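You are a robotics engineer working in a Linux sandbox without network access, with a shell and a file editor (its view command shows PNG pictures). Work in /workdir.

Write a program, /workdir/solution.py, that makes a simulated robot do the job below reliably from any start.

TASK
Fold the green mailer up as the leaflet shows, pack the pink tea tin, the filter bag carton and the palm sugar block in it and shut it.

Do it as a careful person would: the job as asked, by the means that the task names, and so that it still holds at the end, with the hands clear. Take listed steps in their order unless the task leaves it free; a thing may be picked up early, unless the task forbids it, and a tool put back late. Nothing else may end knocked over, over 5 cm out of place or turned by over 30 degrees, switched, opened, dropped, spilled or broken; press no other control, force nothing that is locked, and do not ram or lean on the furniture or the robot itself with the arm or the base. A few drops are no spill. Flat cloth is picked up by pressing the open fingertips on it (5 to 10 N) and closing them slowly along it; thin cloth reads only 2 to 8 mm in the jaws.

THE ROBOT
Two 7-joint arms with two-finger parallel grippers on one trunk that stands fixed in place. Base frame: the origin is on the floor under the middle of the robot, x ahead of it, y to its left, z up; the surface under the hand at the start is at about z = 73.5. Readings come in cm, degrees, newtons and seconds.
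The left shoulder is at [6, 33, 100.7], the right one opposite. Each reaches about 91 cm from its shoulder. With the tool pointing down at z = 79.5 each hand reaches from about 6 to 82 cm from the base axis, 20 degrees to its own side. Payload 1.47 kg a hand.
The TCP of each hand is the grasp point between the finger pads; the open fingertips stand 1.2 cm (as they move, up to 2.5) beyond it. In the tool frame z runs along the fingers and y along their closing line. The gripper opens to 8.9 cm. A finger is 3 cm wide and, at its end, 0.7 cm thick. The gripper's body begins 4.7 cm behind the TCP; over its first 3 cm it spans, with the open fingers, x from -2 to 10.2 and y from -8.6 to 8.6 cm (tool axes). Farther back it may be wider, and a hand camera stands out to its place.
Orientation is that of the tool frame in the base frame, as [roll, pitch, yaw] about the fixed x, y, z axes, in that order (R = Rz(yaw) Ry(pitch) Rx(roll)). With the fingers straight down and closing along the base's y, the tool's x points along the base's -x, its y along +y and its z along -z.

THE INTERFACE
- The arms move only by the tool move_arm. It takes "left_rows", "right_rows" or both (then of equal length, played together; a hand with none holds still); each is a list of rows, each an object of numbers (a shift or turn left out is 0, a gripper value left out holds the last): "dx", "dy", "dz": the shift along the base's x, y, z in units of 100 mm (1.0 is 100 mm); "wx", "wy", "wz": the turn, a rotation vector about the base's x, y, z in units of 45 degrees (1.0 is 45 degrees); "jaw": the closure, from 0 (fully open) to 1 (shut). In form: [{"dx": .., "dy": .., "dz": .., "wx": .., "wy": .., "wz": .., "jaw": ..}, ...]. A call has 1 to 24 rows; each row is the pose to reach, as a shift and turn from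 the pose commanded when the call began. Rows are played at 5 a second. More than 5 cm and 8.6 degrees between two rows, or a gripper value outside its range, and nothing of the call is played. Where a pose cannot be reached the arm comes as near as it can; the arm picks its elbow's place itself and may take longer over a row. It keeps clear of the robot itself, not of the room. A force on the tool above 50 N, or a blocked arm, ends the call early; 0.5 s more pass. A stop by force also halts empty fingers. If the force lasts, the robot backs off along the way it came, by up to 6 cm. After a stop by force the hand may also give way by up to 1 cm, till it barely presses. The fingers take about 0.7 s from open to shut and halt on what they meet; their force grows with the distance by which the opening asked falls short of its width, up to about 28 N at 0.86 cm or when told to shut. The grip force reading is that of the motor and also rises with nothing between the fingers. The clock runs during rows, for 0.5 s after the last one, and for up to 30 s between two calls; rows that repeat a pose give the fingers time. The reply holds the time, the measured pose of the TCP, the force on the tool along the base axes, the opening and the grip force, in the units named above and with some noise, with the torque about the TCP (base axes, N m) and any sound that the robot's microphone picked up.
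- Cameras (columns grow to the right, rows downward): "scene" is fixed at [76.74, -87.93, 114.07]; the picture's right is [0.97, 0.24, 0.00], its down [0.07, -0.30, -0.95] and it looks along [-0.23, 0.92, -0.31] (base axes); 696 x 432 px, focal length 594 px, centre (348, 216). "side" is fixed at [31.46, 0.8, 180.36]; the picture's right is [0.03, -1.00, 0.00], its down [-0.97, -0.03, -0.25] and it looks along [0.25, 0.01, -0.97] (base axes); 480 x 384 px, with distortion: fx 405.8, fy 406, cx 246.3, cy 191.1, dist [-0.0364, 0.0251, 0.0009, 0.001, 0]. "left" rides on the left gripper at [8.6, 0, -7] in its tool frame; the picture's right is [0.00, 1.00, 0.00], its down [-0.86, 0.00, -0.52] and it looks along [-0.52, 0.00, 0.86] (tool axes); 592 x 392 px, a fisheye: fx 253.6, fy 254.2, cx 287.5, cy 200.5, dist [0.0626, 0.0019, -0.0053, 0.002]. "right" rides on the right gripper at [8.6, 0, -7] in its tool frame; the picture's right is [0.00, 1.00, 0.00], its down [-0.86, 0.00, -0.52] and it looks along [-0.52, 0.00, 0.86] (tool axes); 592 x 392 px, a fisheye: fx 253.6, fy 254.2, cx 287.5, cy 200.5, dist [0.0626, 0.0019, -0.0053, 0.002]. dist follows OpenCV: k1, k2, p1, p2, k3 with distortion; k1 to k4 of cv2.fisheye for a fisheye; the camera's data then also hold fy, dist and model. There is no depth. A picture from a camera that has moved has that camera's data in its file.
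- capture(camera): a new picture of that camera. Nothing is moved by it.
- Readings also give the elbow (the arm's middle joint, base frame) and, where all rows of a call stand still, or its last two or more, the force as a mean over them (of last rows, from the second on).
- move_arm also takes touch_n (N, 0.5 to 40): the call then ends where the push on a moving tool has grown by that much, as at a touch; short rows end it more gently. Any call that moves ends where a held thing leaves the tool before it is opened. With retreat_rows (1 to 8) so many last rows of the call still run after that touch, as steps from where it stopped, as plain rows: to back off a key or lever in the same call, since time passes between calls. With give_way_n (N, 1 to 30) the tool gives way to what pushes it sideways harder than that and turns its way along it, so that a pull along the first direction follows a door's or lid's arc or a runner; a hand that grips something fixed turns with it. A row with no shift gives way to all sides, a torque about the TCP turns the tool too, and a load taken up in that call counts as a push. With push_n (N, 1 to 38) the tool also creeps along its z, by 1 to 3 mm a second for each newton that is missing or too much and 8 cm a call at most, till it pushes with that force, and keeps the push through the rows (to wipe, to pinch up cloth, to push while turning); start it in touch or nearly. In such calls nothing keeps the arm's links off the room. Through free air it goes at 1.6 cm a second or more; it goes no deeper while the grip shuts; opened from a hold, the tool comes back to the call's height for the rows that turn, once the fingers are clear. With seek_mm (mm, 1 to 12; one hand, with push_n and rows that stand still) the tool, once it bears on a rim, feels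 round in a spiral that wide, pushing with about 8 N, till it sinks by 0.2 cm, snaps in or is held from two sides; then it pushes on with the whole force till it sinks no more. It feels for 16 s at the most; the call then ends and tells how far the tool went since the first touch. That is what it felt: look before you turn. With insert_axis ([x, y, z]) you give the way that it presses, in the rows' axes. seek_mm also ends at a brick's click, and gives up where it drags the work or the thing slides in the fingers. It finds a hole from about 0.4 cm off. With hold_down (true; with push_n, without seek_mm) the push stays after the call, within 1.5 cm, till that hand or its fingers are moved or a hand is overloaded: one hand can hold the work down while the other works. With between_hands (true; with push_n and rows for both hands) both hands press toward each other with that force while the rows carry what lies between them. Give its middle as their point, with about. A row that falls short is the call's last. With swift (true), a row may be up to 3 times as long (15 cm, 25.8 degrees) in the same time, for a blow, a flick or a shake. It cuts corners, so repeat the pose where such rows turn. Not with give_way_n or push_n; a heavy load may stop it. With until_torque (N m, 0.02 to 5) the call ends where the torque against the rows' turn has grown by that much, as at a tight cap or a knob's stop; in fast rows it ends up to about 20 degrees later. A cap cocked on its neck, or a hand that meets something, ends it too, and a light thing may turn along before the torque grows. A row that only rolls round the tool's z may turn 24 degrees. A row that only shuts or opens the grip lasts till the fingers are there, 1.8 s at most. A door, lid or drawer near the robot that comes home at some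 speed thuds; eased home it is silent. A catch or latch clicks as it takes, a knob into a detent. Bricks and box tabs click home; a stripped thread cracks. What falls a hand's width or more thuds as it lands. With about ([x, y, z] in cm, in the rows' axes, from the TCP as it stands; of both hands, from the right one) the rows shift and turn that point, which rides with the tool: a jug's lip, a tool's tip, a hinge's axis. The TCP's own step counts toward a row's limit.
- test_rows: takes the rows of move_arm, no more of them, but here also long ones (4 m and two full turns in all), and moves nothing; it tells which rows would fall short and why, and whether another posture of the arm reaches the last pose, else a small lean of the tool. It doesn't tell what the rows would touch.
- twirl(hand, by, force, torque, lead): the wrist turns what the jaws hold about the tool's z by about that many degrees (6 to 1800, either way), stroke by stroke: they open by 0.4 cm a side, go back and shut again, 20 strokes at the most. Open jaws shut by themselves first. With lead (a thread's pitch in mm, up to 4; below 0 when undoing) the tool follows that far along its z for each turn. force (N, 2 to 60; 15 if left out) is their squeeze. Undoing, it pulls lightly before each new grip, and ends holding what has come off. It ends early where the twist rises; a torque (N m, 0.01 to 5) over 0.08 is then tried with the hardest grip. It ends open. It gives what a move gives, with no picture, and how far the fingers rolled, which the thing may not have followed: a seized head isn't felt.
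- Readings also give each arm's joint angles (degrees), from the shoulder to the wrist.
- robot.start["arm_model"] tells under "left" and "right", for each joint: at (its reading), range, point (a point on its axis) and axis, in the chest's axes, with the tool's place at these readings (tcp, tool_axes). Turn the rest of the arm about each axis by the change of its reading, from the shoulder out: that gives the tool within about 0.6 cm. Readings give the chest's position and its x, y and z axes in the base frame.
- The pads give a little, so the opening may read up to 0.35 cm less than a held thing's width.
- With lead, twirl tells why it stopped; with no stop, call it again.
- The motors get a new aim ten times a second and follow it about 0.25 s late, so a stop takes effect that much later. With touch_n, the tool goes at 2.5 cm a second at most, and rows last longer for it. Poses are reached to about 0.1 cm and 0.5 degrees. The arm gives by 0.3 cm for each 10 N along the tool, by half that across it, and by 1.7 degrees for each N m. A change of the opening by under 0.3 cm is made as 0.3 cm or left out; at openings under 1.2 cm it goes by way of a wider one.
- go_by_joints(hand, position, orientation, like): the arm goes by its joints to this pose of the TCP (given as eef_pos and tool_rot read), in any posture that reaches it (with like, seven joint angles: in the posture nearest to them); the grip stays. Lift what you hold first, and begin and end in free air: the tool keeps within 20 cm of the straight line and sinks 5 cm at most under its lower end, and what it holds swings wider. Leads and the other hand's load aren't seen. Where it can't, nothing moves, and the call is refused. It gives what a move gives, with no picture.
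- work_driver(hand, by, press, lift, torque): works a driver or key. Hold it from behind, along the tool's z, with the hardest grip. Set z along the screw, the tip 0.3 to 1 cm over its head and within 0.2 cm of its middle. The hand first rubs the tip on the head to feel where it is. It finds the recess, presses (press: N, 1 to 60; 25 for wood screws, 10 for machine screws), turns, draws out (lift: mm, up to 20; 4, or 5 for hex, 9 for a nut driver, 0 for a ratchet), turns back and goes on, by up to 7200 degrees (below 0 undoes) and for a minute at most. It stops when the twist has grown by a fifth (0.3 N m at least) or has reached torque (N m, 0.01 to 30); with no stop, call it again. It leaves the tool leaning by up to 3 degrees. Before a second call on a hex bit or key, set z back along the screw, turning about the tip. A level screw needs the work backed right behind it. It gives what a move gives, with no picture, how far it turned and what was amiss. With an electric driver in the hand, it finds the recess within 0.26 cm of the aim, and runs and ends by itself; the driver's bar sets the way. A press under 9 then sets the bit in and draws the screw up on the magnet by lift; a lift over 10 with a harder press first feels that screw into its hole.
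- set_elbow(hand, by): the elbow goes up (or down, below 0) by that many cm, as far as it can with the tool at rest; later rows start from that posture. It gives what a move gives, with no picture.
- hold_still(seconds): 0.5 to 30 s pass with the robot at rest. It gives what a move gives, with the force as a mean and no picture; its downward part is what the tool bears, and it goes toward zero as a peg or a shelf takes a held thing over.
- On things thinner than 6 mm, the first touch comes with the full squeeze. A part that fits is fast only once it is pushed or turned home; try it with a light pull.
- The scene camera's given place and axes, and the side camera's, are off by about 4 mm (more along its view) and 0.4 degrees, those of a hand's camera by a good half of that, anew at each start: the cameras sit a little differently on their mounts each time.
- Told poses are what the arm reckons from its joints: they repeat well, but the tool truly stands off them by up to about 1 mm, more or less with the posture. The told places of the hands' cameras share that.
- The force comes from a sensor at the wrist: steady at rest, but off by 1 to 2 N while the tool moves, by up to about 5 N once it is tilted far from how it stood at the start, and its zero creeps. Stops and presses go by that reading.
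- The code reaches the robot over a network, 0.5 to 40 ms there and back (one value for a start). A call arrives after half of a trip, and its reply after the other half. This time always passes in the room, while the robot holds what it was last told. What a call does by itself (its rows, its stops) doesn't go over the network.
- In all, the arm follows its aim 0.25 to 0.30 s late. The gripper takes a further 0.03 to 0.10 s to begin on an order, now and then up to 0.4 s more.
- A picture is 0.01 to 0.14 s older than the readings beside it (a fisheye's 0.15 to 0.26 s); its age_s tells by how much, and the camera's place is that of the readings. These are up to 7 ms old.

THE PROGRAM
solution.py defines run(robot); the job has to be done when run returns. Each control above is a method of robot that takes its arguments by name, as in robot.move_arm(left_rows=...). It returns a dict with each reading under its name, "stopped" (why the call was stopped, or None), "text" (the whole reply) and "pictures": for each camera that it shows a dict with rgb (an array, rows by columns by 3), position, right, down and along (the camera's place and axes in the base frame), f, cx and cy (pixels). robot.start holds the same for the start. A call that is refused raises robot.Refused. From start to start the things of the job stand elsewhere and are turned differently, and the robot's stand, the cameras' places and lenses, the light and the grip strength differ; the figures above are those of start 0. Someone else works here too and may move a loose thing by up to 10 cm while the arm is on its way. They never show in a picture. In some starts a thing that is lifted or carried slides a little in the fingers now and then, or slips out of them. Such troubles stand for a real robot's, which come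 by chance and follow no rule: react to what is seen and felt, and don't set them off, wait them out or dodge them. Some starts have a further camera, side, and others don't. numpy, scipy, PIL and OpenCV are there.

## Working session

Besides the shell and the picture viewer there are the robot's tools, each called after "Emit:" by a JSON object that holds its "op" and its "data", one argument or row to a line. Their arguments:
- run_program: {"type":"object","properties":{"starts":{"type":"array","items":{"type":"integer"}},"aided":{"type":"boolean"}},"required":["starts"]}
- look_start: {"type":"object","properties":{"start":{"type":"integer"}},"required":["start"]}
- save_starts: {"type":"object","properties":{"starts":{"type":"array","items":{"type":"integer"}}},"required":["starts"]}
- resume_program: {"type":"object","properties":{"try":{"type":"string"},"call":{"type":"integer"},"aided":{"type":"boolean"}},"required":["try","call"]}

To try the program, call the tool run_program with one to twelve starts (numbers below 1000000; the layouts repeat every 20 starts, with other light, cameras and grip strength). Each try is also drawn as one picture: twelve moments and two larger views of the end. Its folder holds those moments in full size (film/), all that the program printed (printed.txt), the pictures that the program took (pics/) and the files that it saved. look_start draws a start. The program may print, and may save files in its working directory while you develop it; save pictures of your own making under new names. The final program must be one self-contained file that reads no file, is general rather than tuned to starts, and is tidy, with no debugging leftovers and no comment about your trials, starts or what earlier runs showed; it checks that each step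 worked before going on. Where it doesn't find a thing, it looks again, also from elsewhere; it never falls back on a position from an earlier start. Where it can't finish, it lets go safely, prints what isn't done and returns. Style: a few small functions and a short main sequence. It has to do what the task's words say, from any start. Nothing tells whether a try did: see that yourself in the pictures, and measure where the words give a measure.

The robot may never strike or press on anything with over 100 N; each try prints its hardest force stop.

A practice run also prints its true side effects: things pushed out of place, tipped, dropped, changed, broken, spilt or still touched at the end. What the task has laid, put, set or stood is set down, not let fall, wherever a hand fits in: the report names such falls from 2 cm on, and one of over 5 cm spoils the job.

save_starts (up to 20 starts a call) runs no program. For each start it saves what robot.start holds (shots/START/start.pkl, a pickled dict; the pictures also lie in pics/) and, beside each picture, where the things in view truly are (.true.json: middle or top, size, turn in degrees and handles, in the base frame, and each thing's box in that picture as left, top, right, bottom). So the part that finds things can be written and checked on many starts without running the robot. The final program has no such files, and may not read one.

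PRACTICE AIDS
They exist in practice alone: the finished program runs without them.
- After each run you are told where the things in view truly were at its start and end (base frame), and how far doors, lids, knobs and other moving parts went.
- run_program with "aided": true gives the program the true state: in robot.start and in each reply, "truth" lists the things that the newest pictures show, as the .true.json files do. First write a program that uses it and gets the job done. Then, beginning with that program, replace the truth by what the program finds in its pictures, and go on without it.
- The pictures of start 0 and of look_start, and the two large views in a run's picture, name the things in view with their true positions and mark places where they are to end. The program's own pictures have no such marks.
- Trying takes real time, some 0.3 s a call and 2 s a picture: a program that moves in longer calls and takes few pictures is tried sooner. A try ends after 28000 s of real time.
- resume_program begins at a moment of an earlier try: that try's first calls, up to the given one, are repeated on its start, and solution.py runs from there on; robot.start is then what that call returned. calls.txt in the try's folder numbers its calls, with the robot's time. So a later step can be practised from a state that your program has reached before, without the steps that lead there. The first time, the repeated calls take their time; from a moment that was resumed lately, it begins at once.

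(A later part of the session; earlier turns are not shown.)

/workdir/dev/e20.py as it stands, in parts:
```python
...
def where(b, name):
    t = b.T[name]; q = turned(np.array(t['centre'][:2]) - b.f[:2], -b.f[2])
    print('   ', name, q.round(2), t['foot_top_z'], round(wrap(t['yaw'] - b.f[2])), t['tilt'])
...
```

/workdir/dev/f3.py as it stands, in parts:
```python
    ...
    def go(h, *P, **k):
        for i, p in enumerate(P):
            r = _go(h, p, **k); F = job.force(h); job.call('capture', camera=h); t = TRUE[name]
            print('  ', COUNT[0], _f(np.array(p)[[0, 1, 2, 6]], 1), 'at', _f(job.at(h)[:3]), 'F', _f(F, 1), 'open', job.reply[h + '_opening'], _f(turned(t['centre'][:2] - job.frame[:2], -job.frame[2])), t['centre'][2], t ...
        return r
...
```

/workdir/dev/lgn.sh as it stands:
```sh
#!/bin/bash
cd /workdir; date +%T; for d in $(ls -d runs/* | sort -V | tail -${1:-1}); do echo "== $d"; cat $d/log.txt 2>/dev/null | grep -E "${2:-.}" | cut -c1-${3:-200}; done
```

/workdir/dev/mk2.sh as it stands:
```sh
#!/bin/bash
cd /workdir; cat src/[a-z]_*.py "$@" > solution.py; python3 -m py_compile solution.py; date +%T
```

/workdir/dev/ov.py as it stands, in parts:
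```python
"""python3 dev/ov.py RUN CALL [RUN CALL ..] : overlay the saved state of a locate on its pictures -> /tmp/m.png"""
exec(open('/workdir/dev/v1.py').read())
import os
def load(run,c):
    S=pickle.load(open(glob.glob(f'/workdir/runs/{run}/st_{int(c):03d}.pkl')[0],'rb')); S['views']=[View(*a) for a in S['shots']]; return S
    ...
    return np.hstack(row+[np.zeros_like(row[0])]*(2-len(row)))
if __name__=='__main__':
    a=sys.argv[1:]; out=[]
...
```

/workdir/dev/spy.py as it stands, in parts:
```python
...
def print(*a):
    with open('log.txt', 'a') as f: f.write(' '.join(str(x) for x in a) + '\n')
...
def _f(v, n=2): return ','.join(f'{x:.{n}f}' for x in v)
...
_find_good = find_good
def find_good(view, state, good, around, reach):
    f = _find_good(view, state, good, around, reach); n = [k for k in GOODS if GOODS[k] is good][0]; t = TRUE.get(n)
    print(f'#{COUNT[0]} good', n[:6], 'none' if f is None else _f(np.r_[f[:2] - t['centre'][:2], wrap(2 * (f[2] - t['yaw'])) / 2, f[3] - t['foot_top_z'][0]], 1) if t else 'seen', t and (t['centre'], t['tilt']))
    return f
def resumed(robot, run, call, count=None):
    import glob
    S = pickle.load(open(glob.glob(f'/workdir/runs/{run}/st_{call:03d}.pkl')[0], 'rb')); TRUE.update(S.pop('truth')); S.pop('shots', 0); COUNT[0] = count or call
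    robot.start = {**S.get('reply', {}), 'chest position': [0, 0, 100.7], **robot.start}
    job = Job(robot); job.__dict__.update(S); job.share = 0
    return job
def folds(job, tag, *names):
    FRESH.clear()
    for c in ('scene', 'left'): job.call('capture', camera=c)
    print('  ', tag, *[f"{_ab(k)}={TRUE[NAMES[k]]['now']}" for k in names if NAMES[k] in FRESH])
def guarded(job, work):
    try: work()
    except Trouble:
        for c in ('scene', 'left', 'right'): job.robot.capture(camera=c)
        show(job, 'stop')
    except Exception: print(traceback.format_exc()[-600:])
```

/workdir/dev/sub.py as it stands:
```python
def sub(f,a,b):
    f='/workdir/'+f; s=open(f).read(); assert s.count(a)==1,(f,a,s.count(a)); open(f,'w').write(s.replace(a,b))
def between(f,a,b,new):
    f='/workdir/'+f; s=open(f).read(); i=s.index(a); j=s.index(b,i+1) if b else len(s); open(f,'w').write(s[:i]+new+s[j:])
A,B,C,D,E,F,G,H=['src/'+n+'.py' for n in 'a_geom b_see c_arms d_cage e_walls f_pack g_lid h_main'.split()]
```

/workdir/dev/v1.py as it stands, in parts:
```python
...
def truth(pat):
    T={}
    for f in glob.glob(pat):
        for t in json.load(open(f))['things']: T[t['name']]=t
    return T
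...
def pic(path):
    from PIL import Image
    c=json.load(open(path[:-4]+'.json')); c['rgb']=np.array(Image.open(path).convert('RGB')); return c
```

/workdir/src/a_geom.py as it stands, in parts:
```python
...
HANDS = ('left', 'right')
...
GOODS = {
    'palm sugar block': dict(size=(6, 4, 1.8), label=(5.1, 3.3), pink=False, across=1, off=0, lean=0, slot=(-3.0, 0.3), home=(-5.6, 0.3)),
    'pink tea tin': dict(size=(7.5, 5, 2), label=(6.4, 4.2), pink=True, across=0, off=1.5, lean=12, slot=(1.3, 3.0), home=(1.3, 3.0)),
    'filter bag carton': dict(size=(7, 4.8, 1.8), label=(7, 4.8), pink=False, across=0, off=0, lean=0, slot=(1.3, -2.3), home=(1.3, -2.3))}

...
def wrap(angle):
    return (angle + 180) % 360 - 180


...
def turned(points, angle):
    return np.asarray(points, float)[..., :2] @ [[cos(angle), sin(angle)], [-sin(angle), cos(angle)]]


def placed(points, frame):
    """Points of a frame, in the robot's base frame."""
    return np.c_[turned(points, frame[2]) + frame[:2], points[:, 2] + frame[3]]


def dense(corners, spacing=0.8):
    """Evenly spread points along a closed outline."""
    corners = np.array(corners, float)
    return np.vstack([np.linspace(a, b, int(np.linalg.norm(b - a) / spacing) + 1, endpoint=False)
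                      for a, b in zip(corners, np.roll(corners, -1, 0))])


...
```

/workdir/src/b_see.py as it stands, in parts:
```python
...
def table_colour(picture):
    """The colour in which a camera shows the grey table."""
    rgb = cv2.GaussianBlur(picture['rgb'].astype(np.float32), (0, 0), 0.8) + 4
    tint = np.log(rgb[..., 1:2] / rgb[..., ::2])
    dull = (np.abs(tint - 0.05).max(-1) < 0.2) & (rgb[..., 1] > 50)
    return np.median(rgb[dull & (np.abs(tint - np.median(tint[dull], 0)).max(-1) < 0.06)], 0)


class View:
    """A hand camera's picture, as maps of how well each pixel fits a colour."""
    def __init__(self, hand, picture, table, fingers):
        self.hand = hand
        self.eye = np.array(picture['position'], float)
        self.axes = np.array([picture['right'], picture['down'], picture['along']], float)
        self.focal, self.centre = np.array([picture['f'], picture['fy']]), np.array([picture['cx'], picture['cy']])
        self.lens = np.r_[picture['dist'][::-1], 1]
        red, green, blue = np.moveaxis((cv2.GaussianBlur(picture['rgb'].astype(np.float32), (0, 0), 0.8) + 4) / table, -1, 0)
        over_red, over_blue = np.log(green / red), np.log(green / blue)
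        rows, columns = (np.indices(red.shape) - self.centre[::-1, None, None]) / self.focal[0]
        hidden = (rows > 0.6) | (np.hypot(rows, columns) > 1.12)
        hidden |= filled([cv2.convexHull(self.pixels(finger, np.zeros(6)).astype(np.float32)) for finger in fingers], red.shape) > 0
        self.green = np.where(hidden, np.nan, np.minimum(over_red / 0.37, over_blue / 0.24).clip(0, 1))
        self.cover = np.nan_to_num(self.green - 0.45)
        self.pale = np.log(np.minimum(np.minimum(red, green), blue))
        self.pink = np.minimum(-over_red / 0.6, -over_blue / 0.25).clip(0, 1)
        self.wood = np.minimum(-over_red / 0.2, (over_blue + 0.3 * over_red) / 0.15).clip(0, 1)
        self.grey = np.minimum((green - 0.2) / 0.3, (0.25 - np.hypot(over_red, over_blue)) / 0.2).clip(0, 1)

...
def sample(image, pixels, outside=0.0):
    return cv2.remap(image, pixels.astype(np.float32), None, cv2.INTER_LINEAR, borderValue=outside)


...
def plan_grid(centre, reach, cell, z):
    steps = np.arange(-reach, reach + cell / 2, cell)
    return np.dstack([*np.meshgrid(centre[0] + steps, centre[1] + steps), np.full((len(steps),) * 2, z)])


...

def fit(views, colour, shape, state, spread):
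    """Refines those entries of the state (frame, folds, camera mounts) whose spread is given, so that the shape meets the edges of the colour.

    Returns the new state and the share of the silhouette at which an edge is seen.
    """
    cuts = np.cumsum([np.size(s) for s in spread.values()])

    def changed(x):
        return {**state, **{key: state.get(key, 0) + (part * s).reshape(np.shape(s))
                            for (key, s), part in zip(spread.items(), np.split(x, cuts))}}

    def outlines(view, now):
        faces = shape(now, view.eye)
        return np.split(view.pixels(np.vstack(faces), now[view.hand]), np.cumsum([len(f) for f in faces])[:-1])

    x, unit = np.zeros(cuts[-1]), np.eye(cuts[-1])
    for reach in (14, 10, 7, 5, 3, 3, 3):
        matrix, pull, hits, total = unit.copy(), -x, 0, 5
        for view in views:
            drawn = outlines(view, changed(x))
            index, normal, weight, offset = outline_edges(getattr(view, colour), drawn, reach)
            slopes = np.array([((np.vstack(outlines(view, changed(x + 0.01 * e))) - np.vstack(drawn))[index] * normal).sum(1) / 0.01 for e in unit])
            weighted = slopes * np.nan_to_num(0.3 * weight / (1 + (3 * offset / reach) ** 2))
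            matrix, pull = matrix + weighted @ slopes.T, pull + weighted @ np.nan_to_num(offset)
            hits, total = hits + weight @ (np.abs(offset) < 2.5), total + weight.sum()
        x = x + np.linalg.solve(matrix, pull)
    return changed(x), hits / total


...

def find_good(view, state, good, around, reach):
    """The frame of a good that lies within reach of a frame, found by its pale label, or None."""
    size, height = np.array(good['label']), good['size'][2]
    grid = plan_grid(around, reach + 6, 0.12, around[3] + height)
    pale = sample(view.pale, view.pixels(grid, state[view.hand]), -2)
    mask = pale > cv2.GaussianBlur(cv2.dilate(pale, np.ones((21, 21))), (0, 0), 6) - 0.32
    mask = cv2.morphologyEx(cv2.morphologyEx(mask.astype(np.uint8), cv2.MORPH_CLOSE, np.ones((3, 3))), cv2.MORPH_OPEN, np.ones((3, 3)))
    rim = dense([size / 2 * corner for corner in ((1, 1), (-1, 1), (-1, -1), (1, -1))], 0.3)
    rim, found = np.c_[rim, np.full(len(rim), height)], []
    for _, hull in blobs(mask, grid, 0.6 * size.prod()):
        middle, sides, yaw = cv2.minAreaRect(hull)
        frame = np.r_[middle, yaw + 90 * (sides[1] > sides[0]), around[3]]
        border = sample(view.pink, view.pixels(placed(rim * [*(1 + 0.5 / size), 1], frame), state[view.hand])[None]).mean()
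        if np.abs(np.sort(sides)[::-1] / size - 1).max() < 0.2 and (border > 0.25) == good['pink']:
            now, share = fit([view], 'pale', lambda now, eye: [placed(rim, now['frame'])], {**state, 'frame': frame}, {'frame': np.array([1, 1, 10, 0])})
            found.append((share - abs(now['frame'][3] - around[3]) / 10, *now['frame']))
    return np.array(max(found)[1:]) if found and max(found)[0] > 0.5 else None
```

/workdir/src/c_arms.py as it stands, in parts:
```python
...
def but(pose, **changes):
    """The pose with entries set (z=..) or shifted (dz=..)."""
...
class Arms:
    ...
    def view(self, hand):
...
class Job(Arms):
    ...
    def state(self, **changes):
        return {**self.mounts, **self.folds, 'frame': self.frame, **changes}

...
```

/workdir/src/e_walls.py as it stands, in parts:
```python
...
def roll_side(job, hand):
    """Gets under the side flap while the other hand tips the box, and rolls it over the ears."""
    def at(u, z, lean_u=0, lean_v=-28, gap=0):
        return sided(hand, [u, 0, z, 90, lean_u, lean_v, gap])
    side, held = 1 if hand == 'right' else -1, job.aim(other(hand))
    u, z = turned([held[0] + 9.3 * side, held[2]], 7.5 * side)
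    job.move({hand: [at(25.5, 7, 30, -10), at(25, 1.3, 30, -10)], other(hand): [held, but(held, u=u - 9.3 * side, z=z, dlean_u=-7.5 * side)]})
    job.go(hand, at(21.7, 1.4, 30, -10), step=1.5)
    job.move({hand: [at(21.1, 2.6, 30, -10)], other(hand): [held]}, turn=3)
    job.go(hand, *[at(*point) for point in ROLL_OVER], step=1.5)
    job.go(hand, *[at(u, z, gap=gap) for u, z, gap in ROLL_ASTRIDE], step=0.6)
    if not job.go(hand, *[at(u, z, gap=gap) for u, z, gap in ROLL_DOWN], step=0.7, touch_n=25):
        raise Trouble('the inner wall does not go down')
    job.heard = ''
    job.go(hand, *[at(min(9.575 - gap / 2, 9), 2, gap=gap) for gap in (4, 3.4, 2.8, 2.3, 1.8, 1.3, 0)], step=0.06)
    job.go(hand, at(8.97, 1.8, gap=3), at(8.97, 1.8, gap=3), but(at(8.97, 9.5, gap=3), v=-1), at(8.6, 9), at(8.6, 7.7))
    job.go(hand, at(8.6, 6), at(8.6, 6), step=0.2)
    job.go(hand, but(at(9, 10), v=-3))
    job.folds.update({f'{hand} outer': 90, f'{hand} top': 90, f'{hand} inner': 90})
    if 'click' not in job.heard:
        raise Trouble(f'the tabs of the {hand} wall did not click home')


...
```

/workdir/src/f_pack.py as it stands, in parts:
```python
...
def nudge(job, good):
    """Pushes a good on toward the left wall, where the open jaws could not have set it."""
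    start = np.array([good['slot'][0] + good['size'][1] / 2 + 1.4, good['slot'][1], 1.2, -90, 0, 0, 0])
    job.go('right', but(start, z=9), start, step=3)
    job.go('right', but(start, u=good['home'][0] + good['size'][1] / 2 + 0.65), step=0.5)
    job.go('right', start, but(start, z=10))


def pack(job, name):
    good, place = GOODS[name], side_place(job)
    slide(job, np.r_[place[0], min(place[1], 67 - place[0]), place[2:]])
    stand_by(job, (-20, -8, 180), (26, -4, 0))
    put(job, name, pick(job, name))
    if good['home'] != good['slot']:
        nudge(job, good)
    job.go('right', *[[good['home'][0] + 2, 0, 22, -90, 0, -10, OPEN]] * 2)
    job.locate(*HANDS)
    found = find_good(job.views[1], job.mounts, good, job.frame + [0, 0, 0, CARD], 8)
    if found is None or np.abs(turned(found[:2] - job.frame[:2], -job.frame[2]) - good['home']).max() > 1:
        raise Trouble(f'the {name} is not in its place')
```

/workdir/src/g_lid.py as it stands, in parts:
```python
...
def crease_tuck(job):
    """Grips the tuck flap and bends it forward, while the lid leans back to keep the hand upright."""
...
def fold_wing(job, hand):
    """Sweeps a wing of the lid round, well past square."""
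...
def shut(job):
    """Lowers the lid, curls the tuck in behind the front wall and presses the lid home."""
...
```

```bash
cd /workdir; cat > /tmp/e.py <<'E'
exec(open('/workdir/dev/sub.py').read())
sub(E,"at(8.6, 6), at(8.6, 6), step","at(8.6, 6.1), at(8.6, 6.1), step")
sub(B,"""        self.pale = np.log(np.minimum(np.minimum(red, green), blue))
""","""        tint = np.maximum(np.maximum(over_blue, 0) + np.maximum(-over_red, 0), over_red - 0.2)
        self.white = np.where(hidden, np.nan, (0.5 * np.log(np.minimum(green, blue)) - 2 * tint).clip(-2, 1))
""")
between(B,"def find_good","",'''def find_good(view, state, good, around, reach):
    """The frame of a good that lies within reach of a frame, found by its white label or body, or None."""
    half, height, cell, found = np.array(good['white'][:2]) / 2, good['size'][2], 0.2, []
    pixels = view.pixels(plan_grid(around, reach + 5, cell, around[3] + height), state[view.hand])
    white, pink = np.nan_to_num(sample(view.white, pixels)), sample(view.pink, pixels)
    for yaw in range(0, 180, 6):
        outside = (np.abs(turned(plan_grid((0, 0), 5, cell, 0), -yaw)) - half).max(-1)
        inside, rim = (np.float32(zone / zone.sum()) for zone in (outside < 0, np.abs(outside - 0.25) < 0.25))
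        mean, square = (cv2.matchTemplate(image, (inside + rim) / 2, cv2.TM_CCORR) for image in (white, white ** 2))
        score = cv2.matchTemplate(white, (inside - rim) / 2, cv2.TM_CCORR) / np.sqrt(square - mean ** 2 + 0.01)
        _, best, _, at = cv2.minMaxLoc(score - np.abs(cv2.matchTemplate(pink, rim, cv2.TM_CCORR) - good['pink']))
        found.append((best, *(around[:2] + np.array(at) * cell - reach), yaw, around[3]))
    outline = dense([half * corner for corner in ((1, 1), (-1, 1), (-1, -1), (1, -1))], 0.3)
    faces = [np.c_[outline, np.full(len(outline), z)] for z in {height, height - good['white'][2]}]
    now, share = fit([view], 'white', lambda now, eye: [placed(face, now['frame']) for face in faces],
                     {**state, 'frame': np.array(max(found)[1:])}, {'frame': np.array([1, 1, 10, 0.3])}, reaches=(6, 4, 3, 3))
    find_good.last = max(found)[0], share
    return now['frame'] if max(found)[0] > 0.3 and share > 0.5 else None


''')
sub(B,"def fit(views, colour, shape, state, spread):","def fit(views, colour, shape, state, spread, reaches=(14, 10, 7, 5, 3, 3, 3)):")
sub(B,"for reach in (14, 10, 7, 5, 3, 3, 3):","for reach in reaches:")
sub(A,"label=(5.1, 3.3), pink=False","white=(5.1, 3.3, 0), pink=0")
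sub(A,"label=(6.4, 4.2), pink=True","white=(6.4, 4.2, 0), pink=0.8")
sub(A,"label=(7, 4.8), pink=False","white=(7, 4.8, 1.8), pink=0")
between(F,"    start = np.array([good['slot'][0] + good","\n\n\ndef pack","""    start = np.array([good['slot'][0] + good['size'][1] / 2 + 1.4, good['slot'][1], 1.45, -90, 0, 0, 0])
    end = but(start, u=good['home'][0] + good['size'][1] / 2 + 0.65)
    job.go('right', but(start, z=9), start, step=3)
    job.go('right', end, end, but(end, du=0.3, dz=0.8), step=0.5)
    job.go('right', but(start, z=10))""")
E
python3 /tmp/e.py; cat dev/v1.py | head -30; ls shots/0 shots/0/pics; python3 -c "
import json; print(json.load(open('/workdir/runs/061_start3/pics/213_right.json')))
import glob; print(json.load(open(glob.glob('/workdir/shots/0/**/*right.true.json',recursive=True)[0]))[:3])"; ls runs/061_start3/pics | grep true | head -3
```

```text
import sys,json,glob,pickle,time
exec(open('/workdir/src/a_geom.py').read()+open('/workdir/src/b_see.py').read())
def truth(pat):
    T={}
    for f in glob.glob(pat):
        for t in json.load(open(f))['things']: T[t['name']]=t
    return T
def overlay(view,st,rgb,k=1):
    im=cv2.resize(rgb[...,::-1].copy(),None,fx=k,fy=k,interpolation=cv2.INTER_CUBIC)
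    for f in mailer(st,view.eye): cv2.polylines(im,[(((view.pixels(f,st[view.hand])+.5)*k-.5)*16).astype(np.int32)],True,(0,0,255),1,cv2.LINE_AA,4)
    return im
def pic(path):
    from PIL import Image
    c=json.load(open(path[:-4]+'.json')); c['rgb']=np.array(Image.open(path).convert('RGB')); return c
shots/0:
pics
start.pkl

shots/0/pics:
000_left.json
000_left.png
000_left.true.json
000_right.json
000_right.png
000_right.true.json
000_scene.json
000_scene.png
000_scene.true.json
000_side.json
000_side.png
000_side.true.json
{'position': [72.7, -22.02, 88.47], 'right': [0.9879, -0.1554, -0.0002], 'down': [-0.1333, -0.8473, 0.514], 'along': [-0.08, -0.5078, -0.8578], 'f': 253.6, 'cx': 287.5, 'cy': 200.5, 'fy': 254.2, 'dist': [0.0626, 0.0019, -0.0053, 0.002], 'model': 'fisheye', 'age_s': 0.198}Traceback (most recent call last):
  File "<string>", line 3, in <module>
    import glob; print(json.load(open(glob.glob('/workdir/shots/0/**/*right.true.json',recursive=True)[0]))[:3])
                       ~~~~~~~~~~~~~~~~~~~~~~~~~~~~~~~~~~~~~~~~~~~~~~~~~~~~~~~~~~~~~~~~~~~~~~~~~~~~~~~~~~~~^^^^
KeyError: slice(None, 3, None)
```

```bash
cd /workdir; cat > dev/v4.py <<'E'
exec(open('/workdir/dev/v1.py').read())
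Z={h:np.zeros(6) for h in HANDS}
def rep(tag,v,mounts,T,reach,off=(0,0),dz=0):
    o=tag
    for n,g in GOODS.items():
        if n not in T: continue
        t=T[n]; z=t['centre'][2]-g['size'][2]/2
        t0=time.time(); f=find_good(v,mounts,g,np.r_[t['centre'][0]+off[0],t['centre'][1]+off[1],0,z+dz],reach)
        o+=f" | {n[:4]} s{find_good.last[0]:.2f} q{find_good.last[1]:.2f} "+('none' if f is None else ' '.join(f'{x:.1f}' for x in (*(f[:2]-t['centre'][:2]),wrap(2*(f[2]-t['yaw']))/2,f[3]-z)))
    print(o,f'{time.time()-t0:.2f}s')
if __name__=='__main__':
  for s in range(0,20,2):
    p=pic(f'/workdir/shots/{s}/pics/000_right.png'); T=truth(f'/workdir/shots/{s}/pics/000_right.true.json')
    rep(str(s),View('right',p,table_colour(p),[]),Z,T,20,(5,8))
  for run,st,ns in (('061_start3',172,(208,211,213)),('061_start10',212,(251,254,256))):
    S=pickle.load(open(f'/workdir/runs/{run}/st_{st}.pkl','rb'))
    for n in ns: rep(str(n),View('right',pic(f'/workdir/runs/{run}/pics/{n}_right.png'),S['greys']['right'],[]),S['mounts'],S['truth'],12)
E
python3 dev/v4.py
```

```text
0 | palm s0.89 q0.80 0.1 -0.0 -0.3 0.0 | pink s0.47 q0.79 0.2 -0.1 -0.4 -0.0 | filt s0.78 q0.73 0.3 -0.1 0.2 0.0 0.06s
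2 | palm s0.88 q0.83 -0.1 0.1 -0.4 0.0 | pink s0.71 q0.84 -0.0 -0.0 -1.0 -0.0 | filt s0.83 q0.89 -0.0 0.0 -0.1 0.1 0.05s
4 | palm s0.90 q0.84 -0.1 -0.1 -0.1 0.0 | pink s-0.20 q0.37 none | filt s0.87 q0.92 0.0 -0.1 -0.3 0.1 0.06s
6 | palm s0.88 q0.82 0.1 -0.1 -0.8 0.0 | pink s0.55 q0.81 0.1 -0.1 0.0 -0.0 | filt s0.79 q0.84 0.2 -0.2 0.3 -0.0 0.05s
8 | palm s0.86 q0.78 -0.2 -0.3 -1.8 0.0 | pink s0.47 q0.66 -0.4 -0.3 0.0 -0.0 | filt s0.78 q0.76 -0.2 -0.4 -0.4 0.0 0.05s
10 | palm s0.84 q0.83 -0.3 0.1 -0.1 0.1 | pink s0.77 q0.86 -0.3 -0.3 -0.1 -0.1 | filt s0.88 q0.91 -0.0 -0.4 0.4 -0.0 0.06s
12 | palm s0.83 q0.76 -0.2 -0.2 0.1 0.0 | pink s0.47 q0.78 -0.2 -0.2 -0.3 -0.0 | filt s0.78 q0.85 0.1 -0.3 0.1 0.1 0.06s
14 | palm s0.81 q0.72 -0.8 0.1 -1.3 -0.0 | pink s0.57 q0.81 -0.5 0.1 0.4 -0.0 | filt s0.82 q0.66 -0.4 -0.0 -0.5 0.0 0.06s
16 | palm s0.89 q0.83 -0.3 0.0 0.5 0.0 | pink s0.71 q0.85 -0.2 -0.1 -0.5 -0.0 | filt s0.84 q0.91 -0.0 -0.1 0.2 0.0 0.05s
18 | palm s0.83 q0.81 -0.7 0.1 2.9 0.1 | pink s0.63 q0.81 -0.4 -0.0 -0.5 -0.0 | filt s0.86 q0.83 -0.1 -0.0 0.5 -0.1 0.05s
208 | palm s0.89 q0.82 -0.0 0.1 0.8 0.0 | pink s0.74 q0.85 -0.0 0.1 0.7 -0.0 | filt s0.88 q0.92 -0.0 0.1 0.3 0.1 0.04s
211 | palm s0.86 q0.89 -0.1 -0.1 0.7 -0.0 | pink s0.67 q0.86 -0.0 -0.1 2.7 0.0 | filt s0.82 q0.92 -0.1 -0.1 0.4 0.0 0.04s
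213 | palm s0.87 q0.90 -0.0 -0.3 0.5 -0.1 | pink s0.53 q0.90 -0.4 -0.1 0.6 -0.0 | filt s0.75 q0.88 -0.1 -0.2 0.1 0.0 0.04s
251 | palm s0.86 q0.81 -0.0 0.0 0.1 0.1 | pink s0.79 q0.84 -0.0 0.1 -0.1 -0.0 | filt s0.89 q0.91 0.0 0.1 0.7 0.1 0.04s
254 | palm s0.89 q0.89 0.1 -0.0 0.4 -0.1 | pink s0.76 q0.89 0.1 -0.0 -0.1 -0.1 | filt s0.83 q0.92 0.1 -0.1 0.4 0.0 0.04s
256 | palm s0.86 q0.85 0.3 -0.0 0.2 -0.2 | pink s0.60 q0.89 0.3 0.1 0.2 -0.1 | filt s0.74 q0.84 0.3 -0.0 0.7 -0.1 0.04s
```

```bash
cd /workdir; cat > /tmp/t.py <<'E'
exec(open('/workdir/dev/v4.py').read().split("if __name__")[0])
ims=[]
for s in range(20):
    p=pic(f'/workdir/shots/{s}/pics/000_right.png'); T=truth(f'/workdir/shots/{s}/pics/000_right.true.json'); v=View('right',p,table_colour(p),[])
    o=str(s)
    for n,g in GOODS.items():
        if n not in T: continue
        t=T[n]; c=np.r_[t['centre'][:2],0,t['centre'][2]-g['size'][2]/2]
        f=find_good(v,Z,g,c,8); o+=f" | {n[:4]} {find_good.last[0]:.2f} {find_good.last[1]:.2f}"
        if n[:4]=='pink':
            px=v.pixels(plan_grid(c,6,0.1,c[3]+2),np.zeros(6)); ims.append(np.vstack([cv2.remap(p['rgb'][...,::-1].copy(),px.astype(np.float32),None,1),cv2.cvtColor((sample(v.pink,px)*255).astype(np.uint8),8)]))
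        worst=(-9,0)
        for m,g2 in GOODS.items():
            if m!=n: find_good(v,Z,g2,c,2); worst=max(worst,find_good.last)
        o+=f" (other {worst[0]:.2f} {worst[1]:.2f})"
    print(o)
cv2.imwrite('/tmp/m.png',np.vstack([np.hstack(ims[:9]),np.hstack(ims[9:18])]))
E
python3 /tmp/t.py
```

```text
0 | palm 0.89 0.80 (other 0.58 0.37) | pink 0.47 0.79 (other 0.40 0.63) | filt 0.78 0.73 (other 0.69 0.56)
1 | palm 0.90 0.83 (other 0.53 0.34) | pink 0.62 0.84 (other 0.38 0.40) | filt 0.82 0.84 (other 0.68 0.56)
2 | palm 0.88 0.83 (other 0.53 0.41) | pink 0.71 0.84 (other 0.31 0.41) | filt 0.83 0.89 (other 0.69 0.57)
3 | palm 0.85 0.77 (other 0.43 0.36) | pink 0.75 0.85 (other 0.39 0.57) | filt 0.85 0.61 (other 0.66 0.57)
4 | palm 0.90 0.84 (other 0.47 0.26) | pink -0.35 0.45 (other 0.43 0.00) | filt 0.87 0.92 (other 0.73 0.60)
5 | palm 0.86 0.73 (other 0.51 0.33) | pink 0.48 0.75 (other 0.45 0.55) | filt 0.80 0.58 (other 0.62 0.51)
6 | palm 0.88 0.82 (other 0.52 0.32) | pink 0.55 0.81 (other 0.36 0.65) | filt 0.79 0.84 (other 0.64 0.58)
7 | palm 0.88 0.81 (other 0.43 0.26) | pink 0.74 0.88 (other 0.43 0.44) | filt 0.85 0.83 (other 0.71 0.60)
8 | palm 0.86 0.78 (other 0.57 0.29) | pink 0.47 0.66 (other 0.40 0.51) | filt 0.78 0.76 (other 0.65 0.55)
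9 | palm 0.83 0.75 (other 0.58 0.31) | pink 0.50 0.77 (other 0.43 0.43) | filt 0.83 0.70 (other 0.67 0.49)
10 | palm 0.84 0.83 (other 0.57 0.34) | pink 0.77 0.86 (other 0.37 0.25) | filt 0.88 0.91 (other 0.68 0.57)
11 | palm 0.86 0.77 (other 0.58 0.36) | pink 0.40 0.77 (other 0.52 0.54) | filt 0.84 0.84 (other 0.68 0.53)
12 | palm 0.83 0.76 (other 0.61 0.38) | pink 0.47 0.78 (other 0.51 0.42) | filt 0.78 0.85 (other 0.66 0.51)
13 | palm 0.87 0.79 (other 0.59 0.36) | pink 0.52 0.78 (other 0.44 0.62) | filt 0.83 0.74 (other 0.67 0.55)
14 | palm 0.81 0.72 (other 0.43 0.39) | pink 0.57 0.81 (other 0.45 0.53) | filt 0.82 0.66 (other 0.65 0.55)
15 | palm 0.88 0.86 (other 0.55 0.34) | pink 0.68 0.87 (other 0.36 0.57) | filt 0.84 0.91 (other 0.71 0.61)
16 | palm 0.89 0.83 (other 0.53 0.32) | pink 0.71 0.85 (other 0.39 0.46) | filt 0.84 0.91 (other 0.72 0.58)
17 | palm 0.85 0.73 (other 0.42 0.34) | pink 0.65 0.82 (other 0.43 0.54) | filt 0.83 0.59 (other 0.66 0.54)
18 | palm 0.83 0.81 (other 0.62 0.35) | pink 0.63 0.81 (other 0.36 0.62) | filt 0.86 0.83 (other 0.70 0.55)
19 | palm 0.85 0.74 (other 0.49 0.25) | pink 0.52 0.79 (other 0.52 0.50) | filt 0.81 0.79 (other 0.66 0.52)
```

View /tmp/m.png

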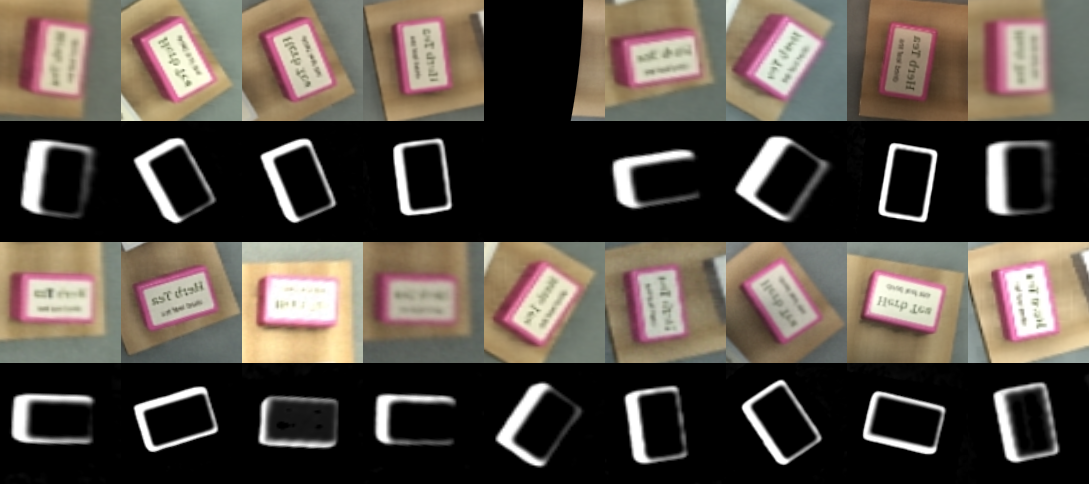

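```bash
cd /workdir; cat > /tmp/e.py <<'E'
exec(open('/workdir/dev/sub.py').read())
sub(B,"np.abs(cv2.matchTemplate(pink, rim, cv2.TM_CCORR) - good['pink']))","np.abs(cv2.matchTemplate(pink, rim, cv2.TM_CCORR).clip(0, 0.5) - good['pink']))")
sub(A,"pink=0.8","pink=0.5")
sub(B,"max(found)[0] > 0.3 and share > 0.5","max(found)[0] + share > 1.35")
sub(B,"    find_good.last = max(found)[0], share\n","    find_good.last = max(found)[0], share\n")
sub('dev/spy.py',"""    f = _find_good(view, state, good, around, reach); n =""","""    f = _find_good(view, state, good, around, reach); q = _f(find_good.last); n =""")
sub('dev/spy.py',"good', n[:6], 'none'","good', n[:6], q, 'none'")
E
python3 /tmp/e.py; python3 /tmp/t.py | cut -c1-140 | awk '{print $1,$11,$12,$14,$15}' | tr '\n' ';'
cat > dev/f3.py <<'E'
def run(robot):
    job = resumed(robot, '061_start3', 189); name = 'palm sugar block'; good = GOODS[name]
    def work():
        down = np.array([-3, 0.3, 1.0, -90, 0, 0, job.gap['right']])
        job.go('right', but(down, z=6), but(down, dz=2), step=2)
        job.go('right', but(down, dz=-0.7), step=0.3, touch_n=3)
        free = but(job.at('right'), dz=0.1, dgap=0.8)
        job.go('right', free, free, but(free, z=6), but(free, z=10, v=min(free[1], 0)))
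        nudge(job, good)
        for n in list(GOODS)[1:]: pack(job, n)
        crease_tuck(job); folds(job, 'tuck', 'tuck', 'lid'); fold_wing(job, 'right'); fold_wing(job, 'left'); folds(job, 'wings', 'tuck', 'lid', 'left wing', 'right wing'); shut(job)
    guarded(job, work)
E
dev/mk2.sh dev/spy.py dev/f3.py
```

```text
0 0.76 0.79 0.40 0.63);1 0.82 0.84 0.38 0.40);2 0.83 0.84 0.31 0.41);3 0.85 0.85 0.39 0.57);4 -0.05 0.45 0.43 0.00);5 0.78 0.75 0.45 0.55);6 0.74 0.81 0.36 0.65);7 0.84 0.87 0.43 0.44);8 0.75 0.67 0.40 0.51);9 0.79 0.77 0.43 0.43);10 0.85 0.86 0.37 0.25);11 0.70 0.77 0.52 0.54);12 0.77 0.78 0.51 0.42);13 0.79 0.78 0.44 0.62);14 0.85 0.81 0.45 0.53);15 0.84 0.87 0.36 0.57);16 0.84 0.85 0.39 0.46);17 0.84 0.82 0.43 0.54);18 0.83 0.81 0.36 0.62);19 0.82 0.81 0.52 0.50);18:14:01
```

Emit:
{"op": "resume_program", "data": {
  "try": "061_start3",
  "call": 189,
  "aided": true
}}

```text
start 3: the program ran to its end; ended at 561 s after 138 calls; force stops 0; side effects: none; picture: runs/063_start3/film.png
truly, at the start (base frame, cm): green mailer middle [40.2, 10.9, 73.6], turned -47.0 degrees; pink tea tin middle [54.0, -26.8, 75.4], turned -98.0 degrees; green mailer inside top [40.5, 11.2, 73.8], turned -47.0 degrees; filter bag carton middle [62.8, -28.6, 75.3], turned -107.0 degrees; palm sugar block middle [71.6, -30.4, 75.3], turned -99.0 degrees; green mailer back wall middle [46.8, 17.1, 73.6], turned to -0.0 degrees (shut 90.0, open 0.0); green mailer right back ear middle [54.7, 8.6, 73.6], turned to 0.0 degrees (shut 90.0, open 0.0); green mailer right outer wall middle [48.8, 1.8, 73.6], turned to -0.0 degrees (shut 90.0, open 0.0); order board middle [62.8, -28.6, 73.9], turned -102.0 degrees; green mailer front wall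 middle [33.6, 4.7, 73.6], turned to 0.0 degrees (shut 90.0, open 0.0); green mailer right wall top middle [51.2, -0.7, 73.6], turned to 0.0 degrees (shut 90.0, open 0.0); green mailer lid middle [53.2, 23.2, 73.6], turned to -0.0 degrees (shut 90.0, open 0.0); green mailer right front ear middle [41.7, -3.7, 73.6], turned to -0.0 degrees (shut 90.0, open 0.0); green mailer left back ear middle [38.7, 25.5, 73.6], turned to 0.0 degrees (shut 90.0, open 0.0); green mailer left outer wall middle [31.6, 20.0, 73.6], turned to -0.0 degrees (shut 90.0, open 0.0); green mailer right lid wing middle [60.5, 15.6, 73.6], turned to 0.0 degrees (shut 90.0, open 0.0)
truly, at the end (base frame, cm): green mailer middle [48.0, 15.4, 73.6], turned -89.0 degrees; pink tea tin middle [50.8, 14.1, 74.8], turned 90.0 degrees; green mailer inside top [48.4, 15.4, 73.8], turned -89.0 degrees; filter bag carton middle [45.5, 14.0, 74.7], turned 91.0 degrees; palm sugar block middle [48.1, 21.3, 74.7], turned -2.0 degrees; green mailer right wall top middle [48.1, 6.4, 79.9], turned to 93.5 degrees (shut 90.0, open 0.0); green mailer left wall top middle [47.9, 24.5, 79.9], turned to 93.3 degrees (shut 90.0, open 0.0); green mailer right lid wing middle [48.1, 7.2, 77.4], turned to 89.0 degrees (shut 90.0, open 0.0); green mailer right outer wall middle [48.1, 6.1, 76.8], turned to 89.6 degrees (shut 90.0, open 0.0); green mailer right inner wall middle [48.1, 6.8, 76.8], turned to 85.8 degrees (shut 90.0, open 0.0); green mailer left lid wing middle [48.0, 23.7, 77.4], turned to 89.3 degrees (shut 90.0, open 0.0); green mailer lid middle [48.0, 15.4, 79.8], turned to 90.9 degrees (shut 90.0, open 0.0); green mailer left outer wall middle [47.9, 24.8, 76.8], turned to 89.6 degrees (shut 90.0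, open 0.0); green mailer left inner wall middle [47.9, 24.1, 76.8], turned to 86.0 degrees (shut 90.0, open 0.0); green mailer front wall middle [42.1, 15.4, 76.8], turned to 89.6 degrees (shut 90.0, open 0.0); green mailer back wall middle [53.8, 15.5, 76.8], turned to 90.8 degrees (shut 90.0, open 0.0)
truly, parts that move: green mailer back wall turns from 90 (shut) to 0 (open) degrees: -0 at the start, -0 to 91.2 on the way, 90.8 at the end; green mailer right back ear turns from 90 (shut) to 0 (open) degrees: 0 at the start, 0 to 89.5 on the way, 89.5 at the end; green mailer right outer wall turns from 90 (shut) to 0 (open) degrees: -0 at the start, -0 to 90.4 on the way, 89.6 at the end; green mailer front wall turns from 90 (shut) to 0 (open) degrees: 0 at the start, 0 to 91.2 on the way, 89.6 at the end; green mailer right wall top turns from 90 (shut) to 0 (open) degrees: 0 at the start, 0 to 93.8 on the way, 93.5 at the end; green mailer lid turns from 90 (shut) to 0 (open) degrees: -0 at the start, -26.2 to 90.9 on the way, 90.9 at the end; green mailer right front ear turns from 90 (shut) to 0 (open) degrees: -0 at the start, -0 to 89.5 on the way, 89.5 at the end; green mailer left back ear turns from 90 (shut) to 0 (open) degrees: 0 at the start, 0 to 89.5 on the way, 89.5 at the end
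```

```bash
cd /workdir; dev/lgn.sh 1
```

```text
18:18:05
== runs/063_start3
#200 356s stand_by [48.5,15.3,-88.8] q0.85 err[-0.13,0.37 0.2]
#202 good pink t 0.85,0.85 -0.1,0.1,0.5,-0.0 ([54.0, -26.8, 75.4], 0)
#205 good pink t 0.82,0.76 -0.2,-0.1,2.7,-0.1 ([54.0, -26.8, 75.4], 0)
#207 good pink t 0.67,0.71 -0.1,-0.1,4.4,0.0 ([54.0, -26.8, 75.4], 0)
#214 376s put [48.5,15.3,-86.7] q0.87 err[-0.03,0.45 2.3]
#217 380s put [48.2,15.2,-88.9] q0.81 err[0.01,0.14 0.1]
#223 387s pack [48.2,15.3,-89.1] q0.85 err[-0.05,0.07 -0.1]
#223 good pink t 0.88,0.87 0.1,-0.1,0.1,-0.0 ([51.1, 14.0, 74.8], 0)
#228 395s stand_by [48.2,15.3,-89.5] q0.87 err[-0.09,0.14 -0.5]
#230 good filter 0.87,0.92 -0.0,0.1,0.4,0.1 ([62.8, -28.6, 75.3], 0)
#233 good filter 0.89,0.94 -0.1,-0.0,0.3,0.1 ([62.8, -28.6, 75.3], 0)
#235 good filter 0.81,0.76 -0.3,0.0,0.5,-0.1 ([62.8, -28.6, 75.3], 0)
#242 417s put [48.6,15.2,-86.6] q0.88 err[-0.02,0.51 2.4]
#245 420s put [48.3,15.1,-89.0] q0.82 err[0.06,0.21 0.0]
#251 427s pack [48.3,15.2,-89.0] q0.88 err[0.02,0.20 0.0]
#251 good filter 0.57,0.90 0.3,-0.1,-0.6,0.0 ([45.7, 13.8, 74.7], 0)
#256 436s stand_by [48.7,15.3,-89.3] q0.90 err[-0.12,0.58 -0.3]
#259 439s confirm [48.2,15.3,-89.6] q0.87 err[-0.07,0.08 -0.6]
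#262 442s steady [48.1,15.2,-89.1] q0.87 err[-0.04,-0.04 -0.1]
   tuck tuck=60.6 lid=-8.7
#275 469s stand_by [48.7,15.3,-89.3] q0.83 err[-0.03,0.63 -0.3]
#278 471s confirm [48.1,15.3,-89.5] q0.88 err[0.04,0.03 -0.5]
#281 474s steady [47.9,15.3,-89.6] q0.95 err[-0.01,-0.07 0.4]
#291 498s stand_by [48.0,15.4,-89.6] q0.79 err[-0.11,0.02 0.4]
#294 500s confirm [48.0,15.4,-89.6] q0.88 err[-0.11,-0.04 0.4]
#297 503s steady [47.7,15.6,-89.7] q0.85 err[-0.17,-0.17 -0.7]
   wings tuck=60.2 lid=-3.2 LW=89.3 RW=86.9
#309 528s stand_by [47.9,15.4,-89.6] q0.97 err[-0.08,0.02 -0.6]
#313 532s confirm [47.9,15.5,-89.2] q0.94 err[-0.06,0.03 -0.2]
   ! 321 move_arm stopped in row 2 (right hand): the held thing left the tool; the commanded pose is now the measured one
#327 561s stand_by [47.7,15.4,-89.4] q0.96 err[-0.05,-0.30 -0.4] lid=117/90.9
```

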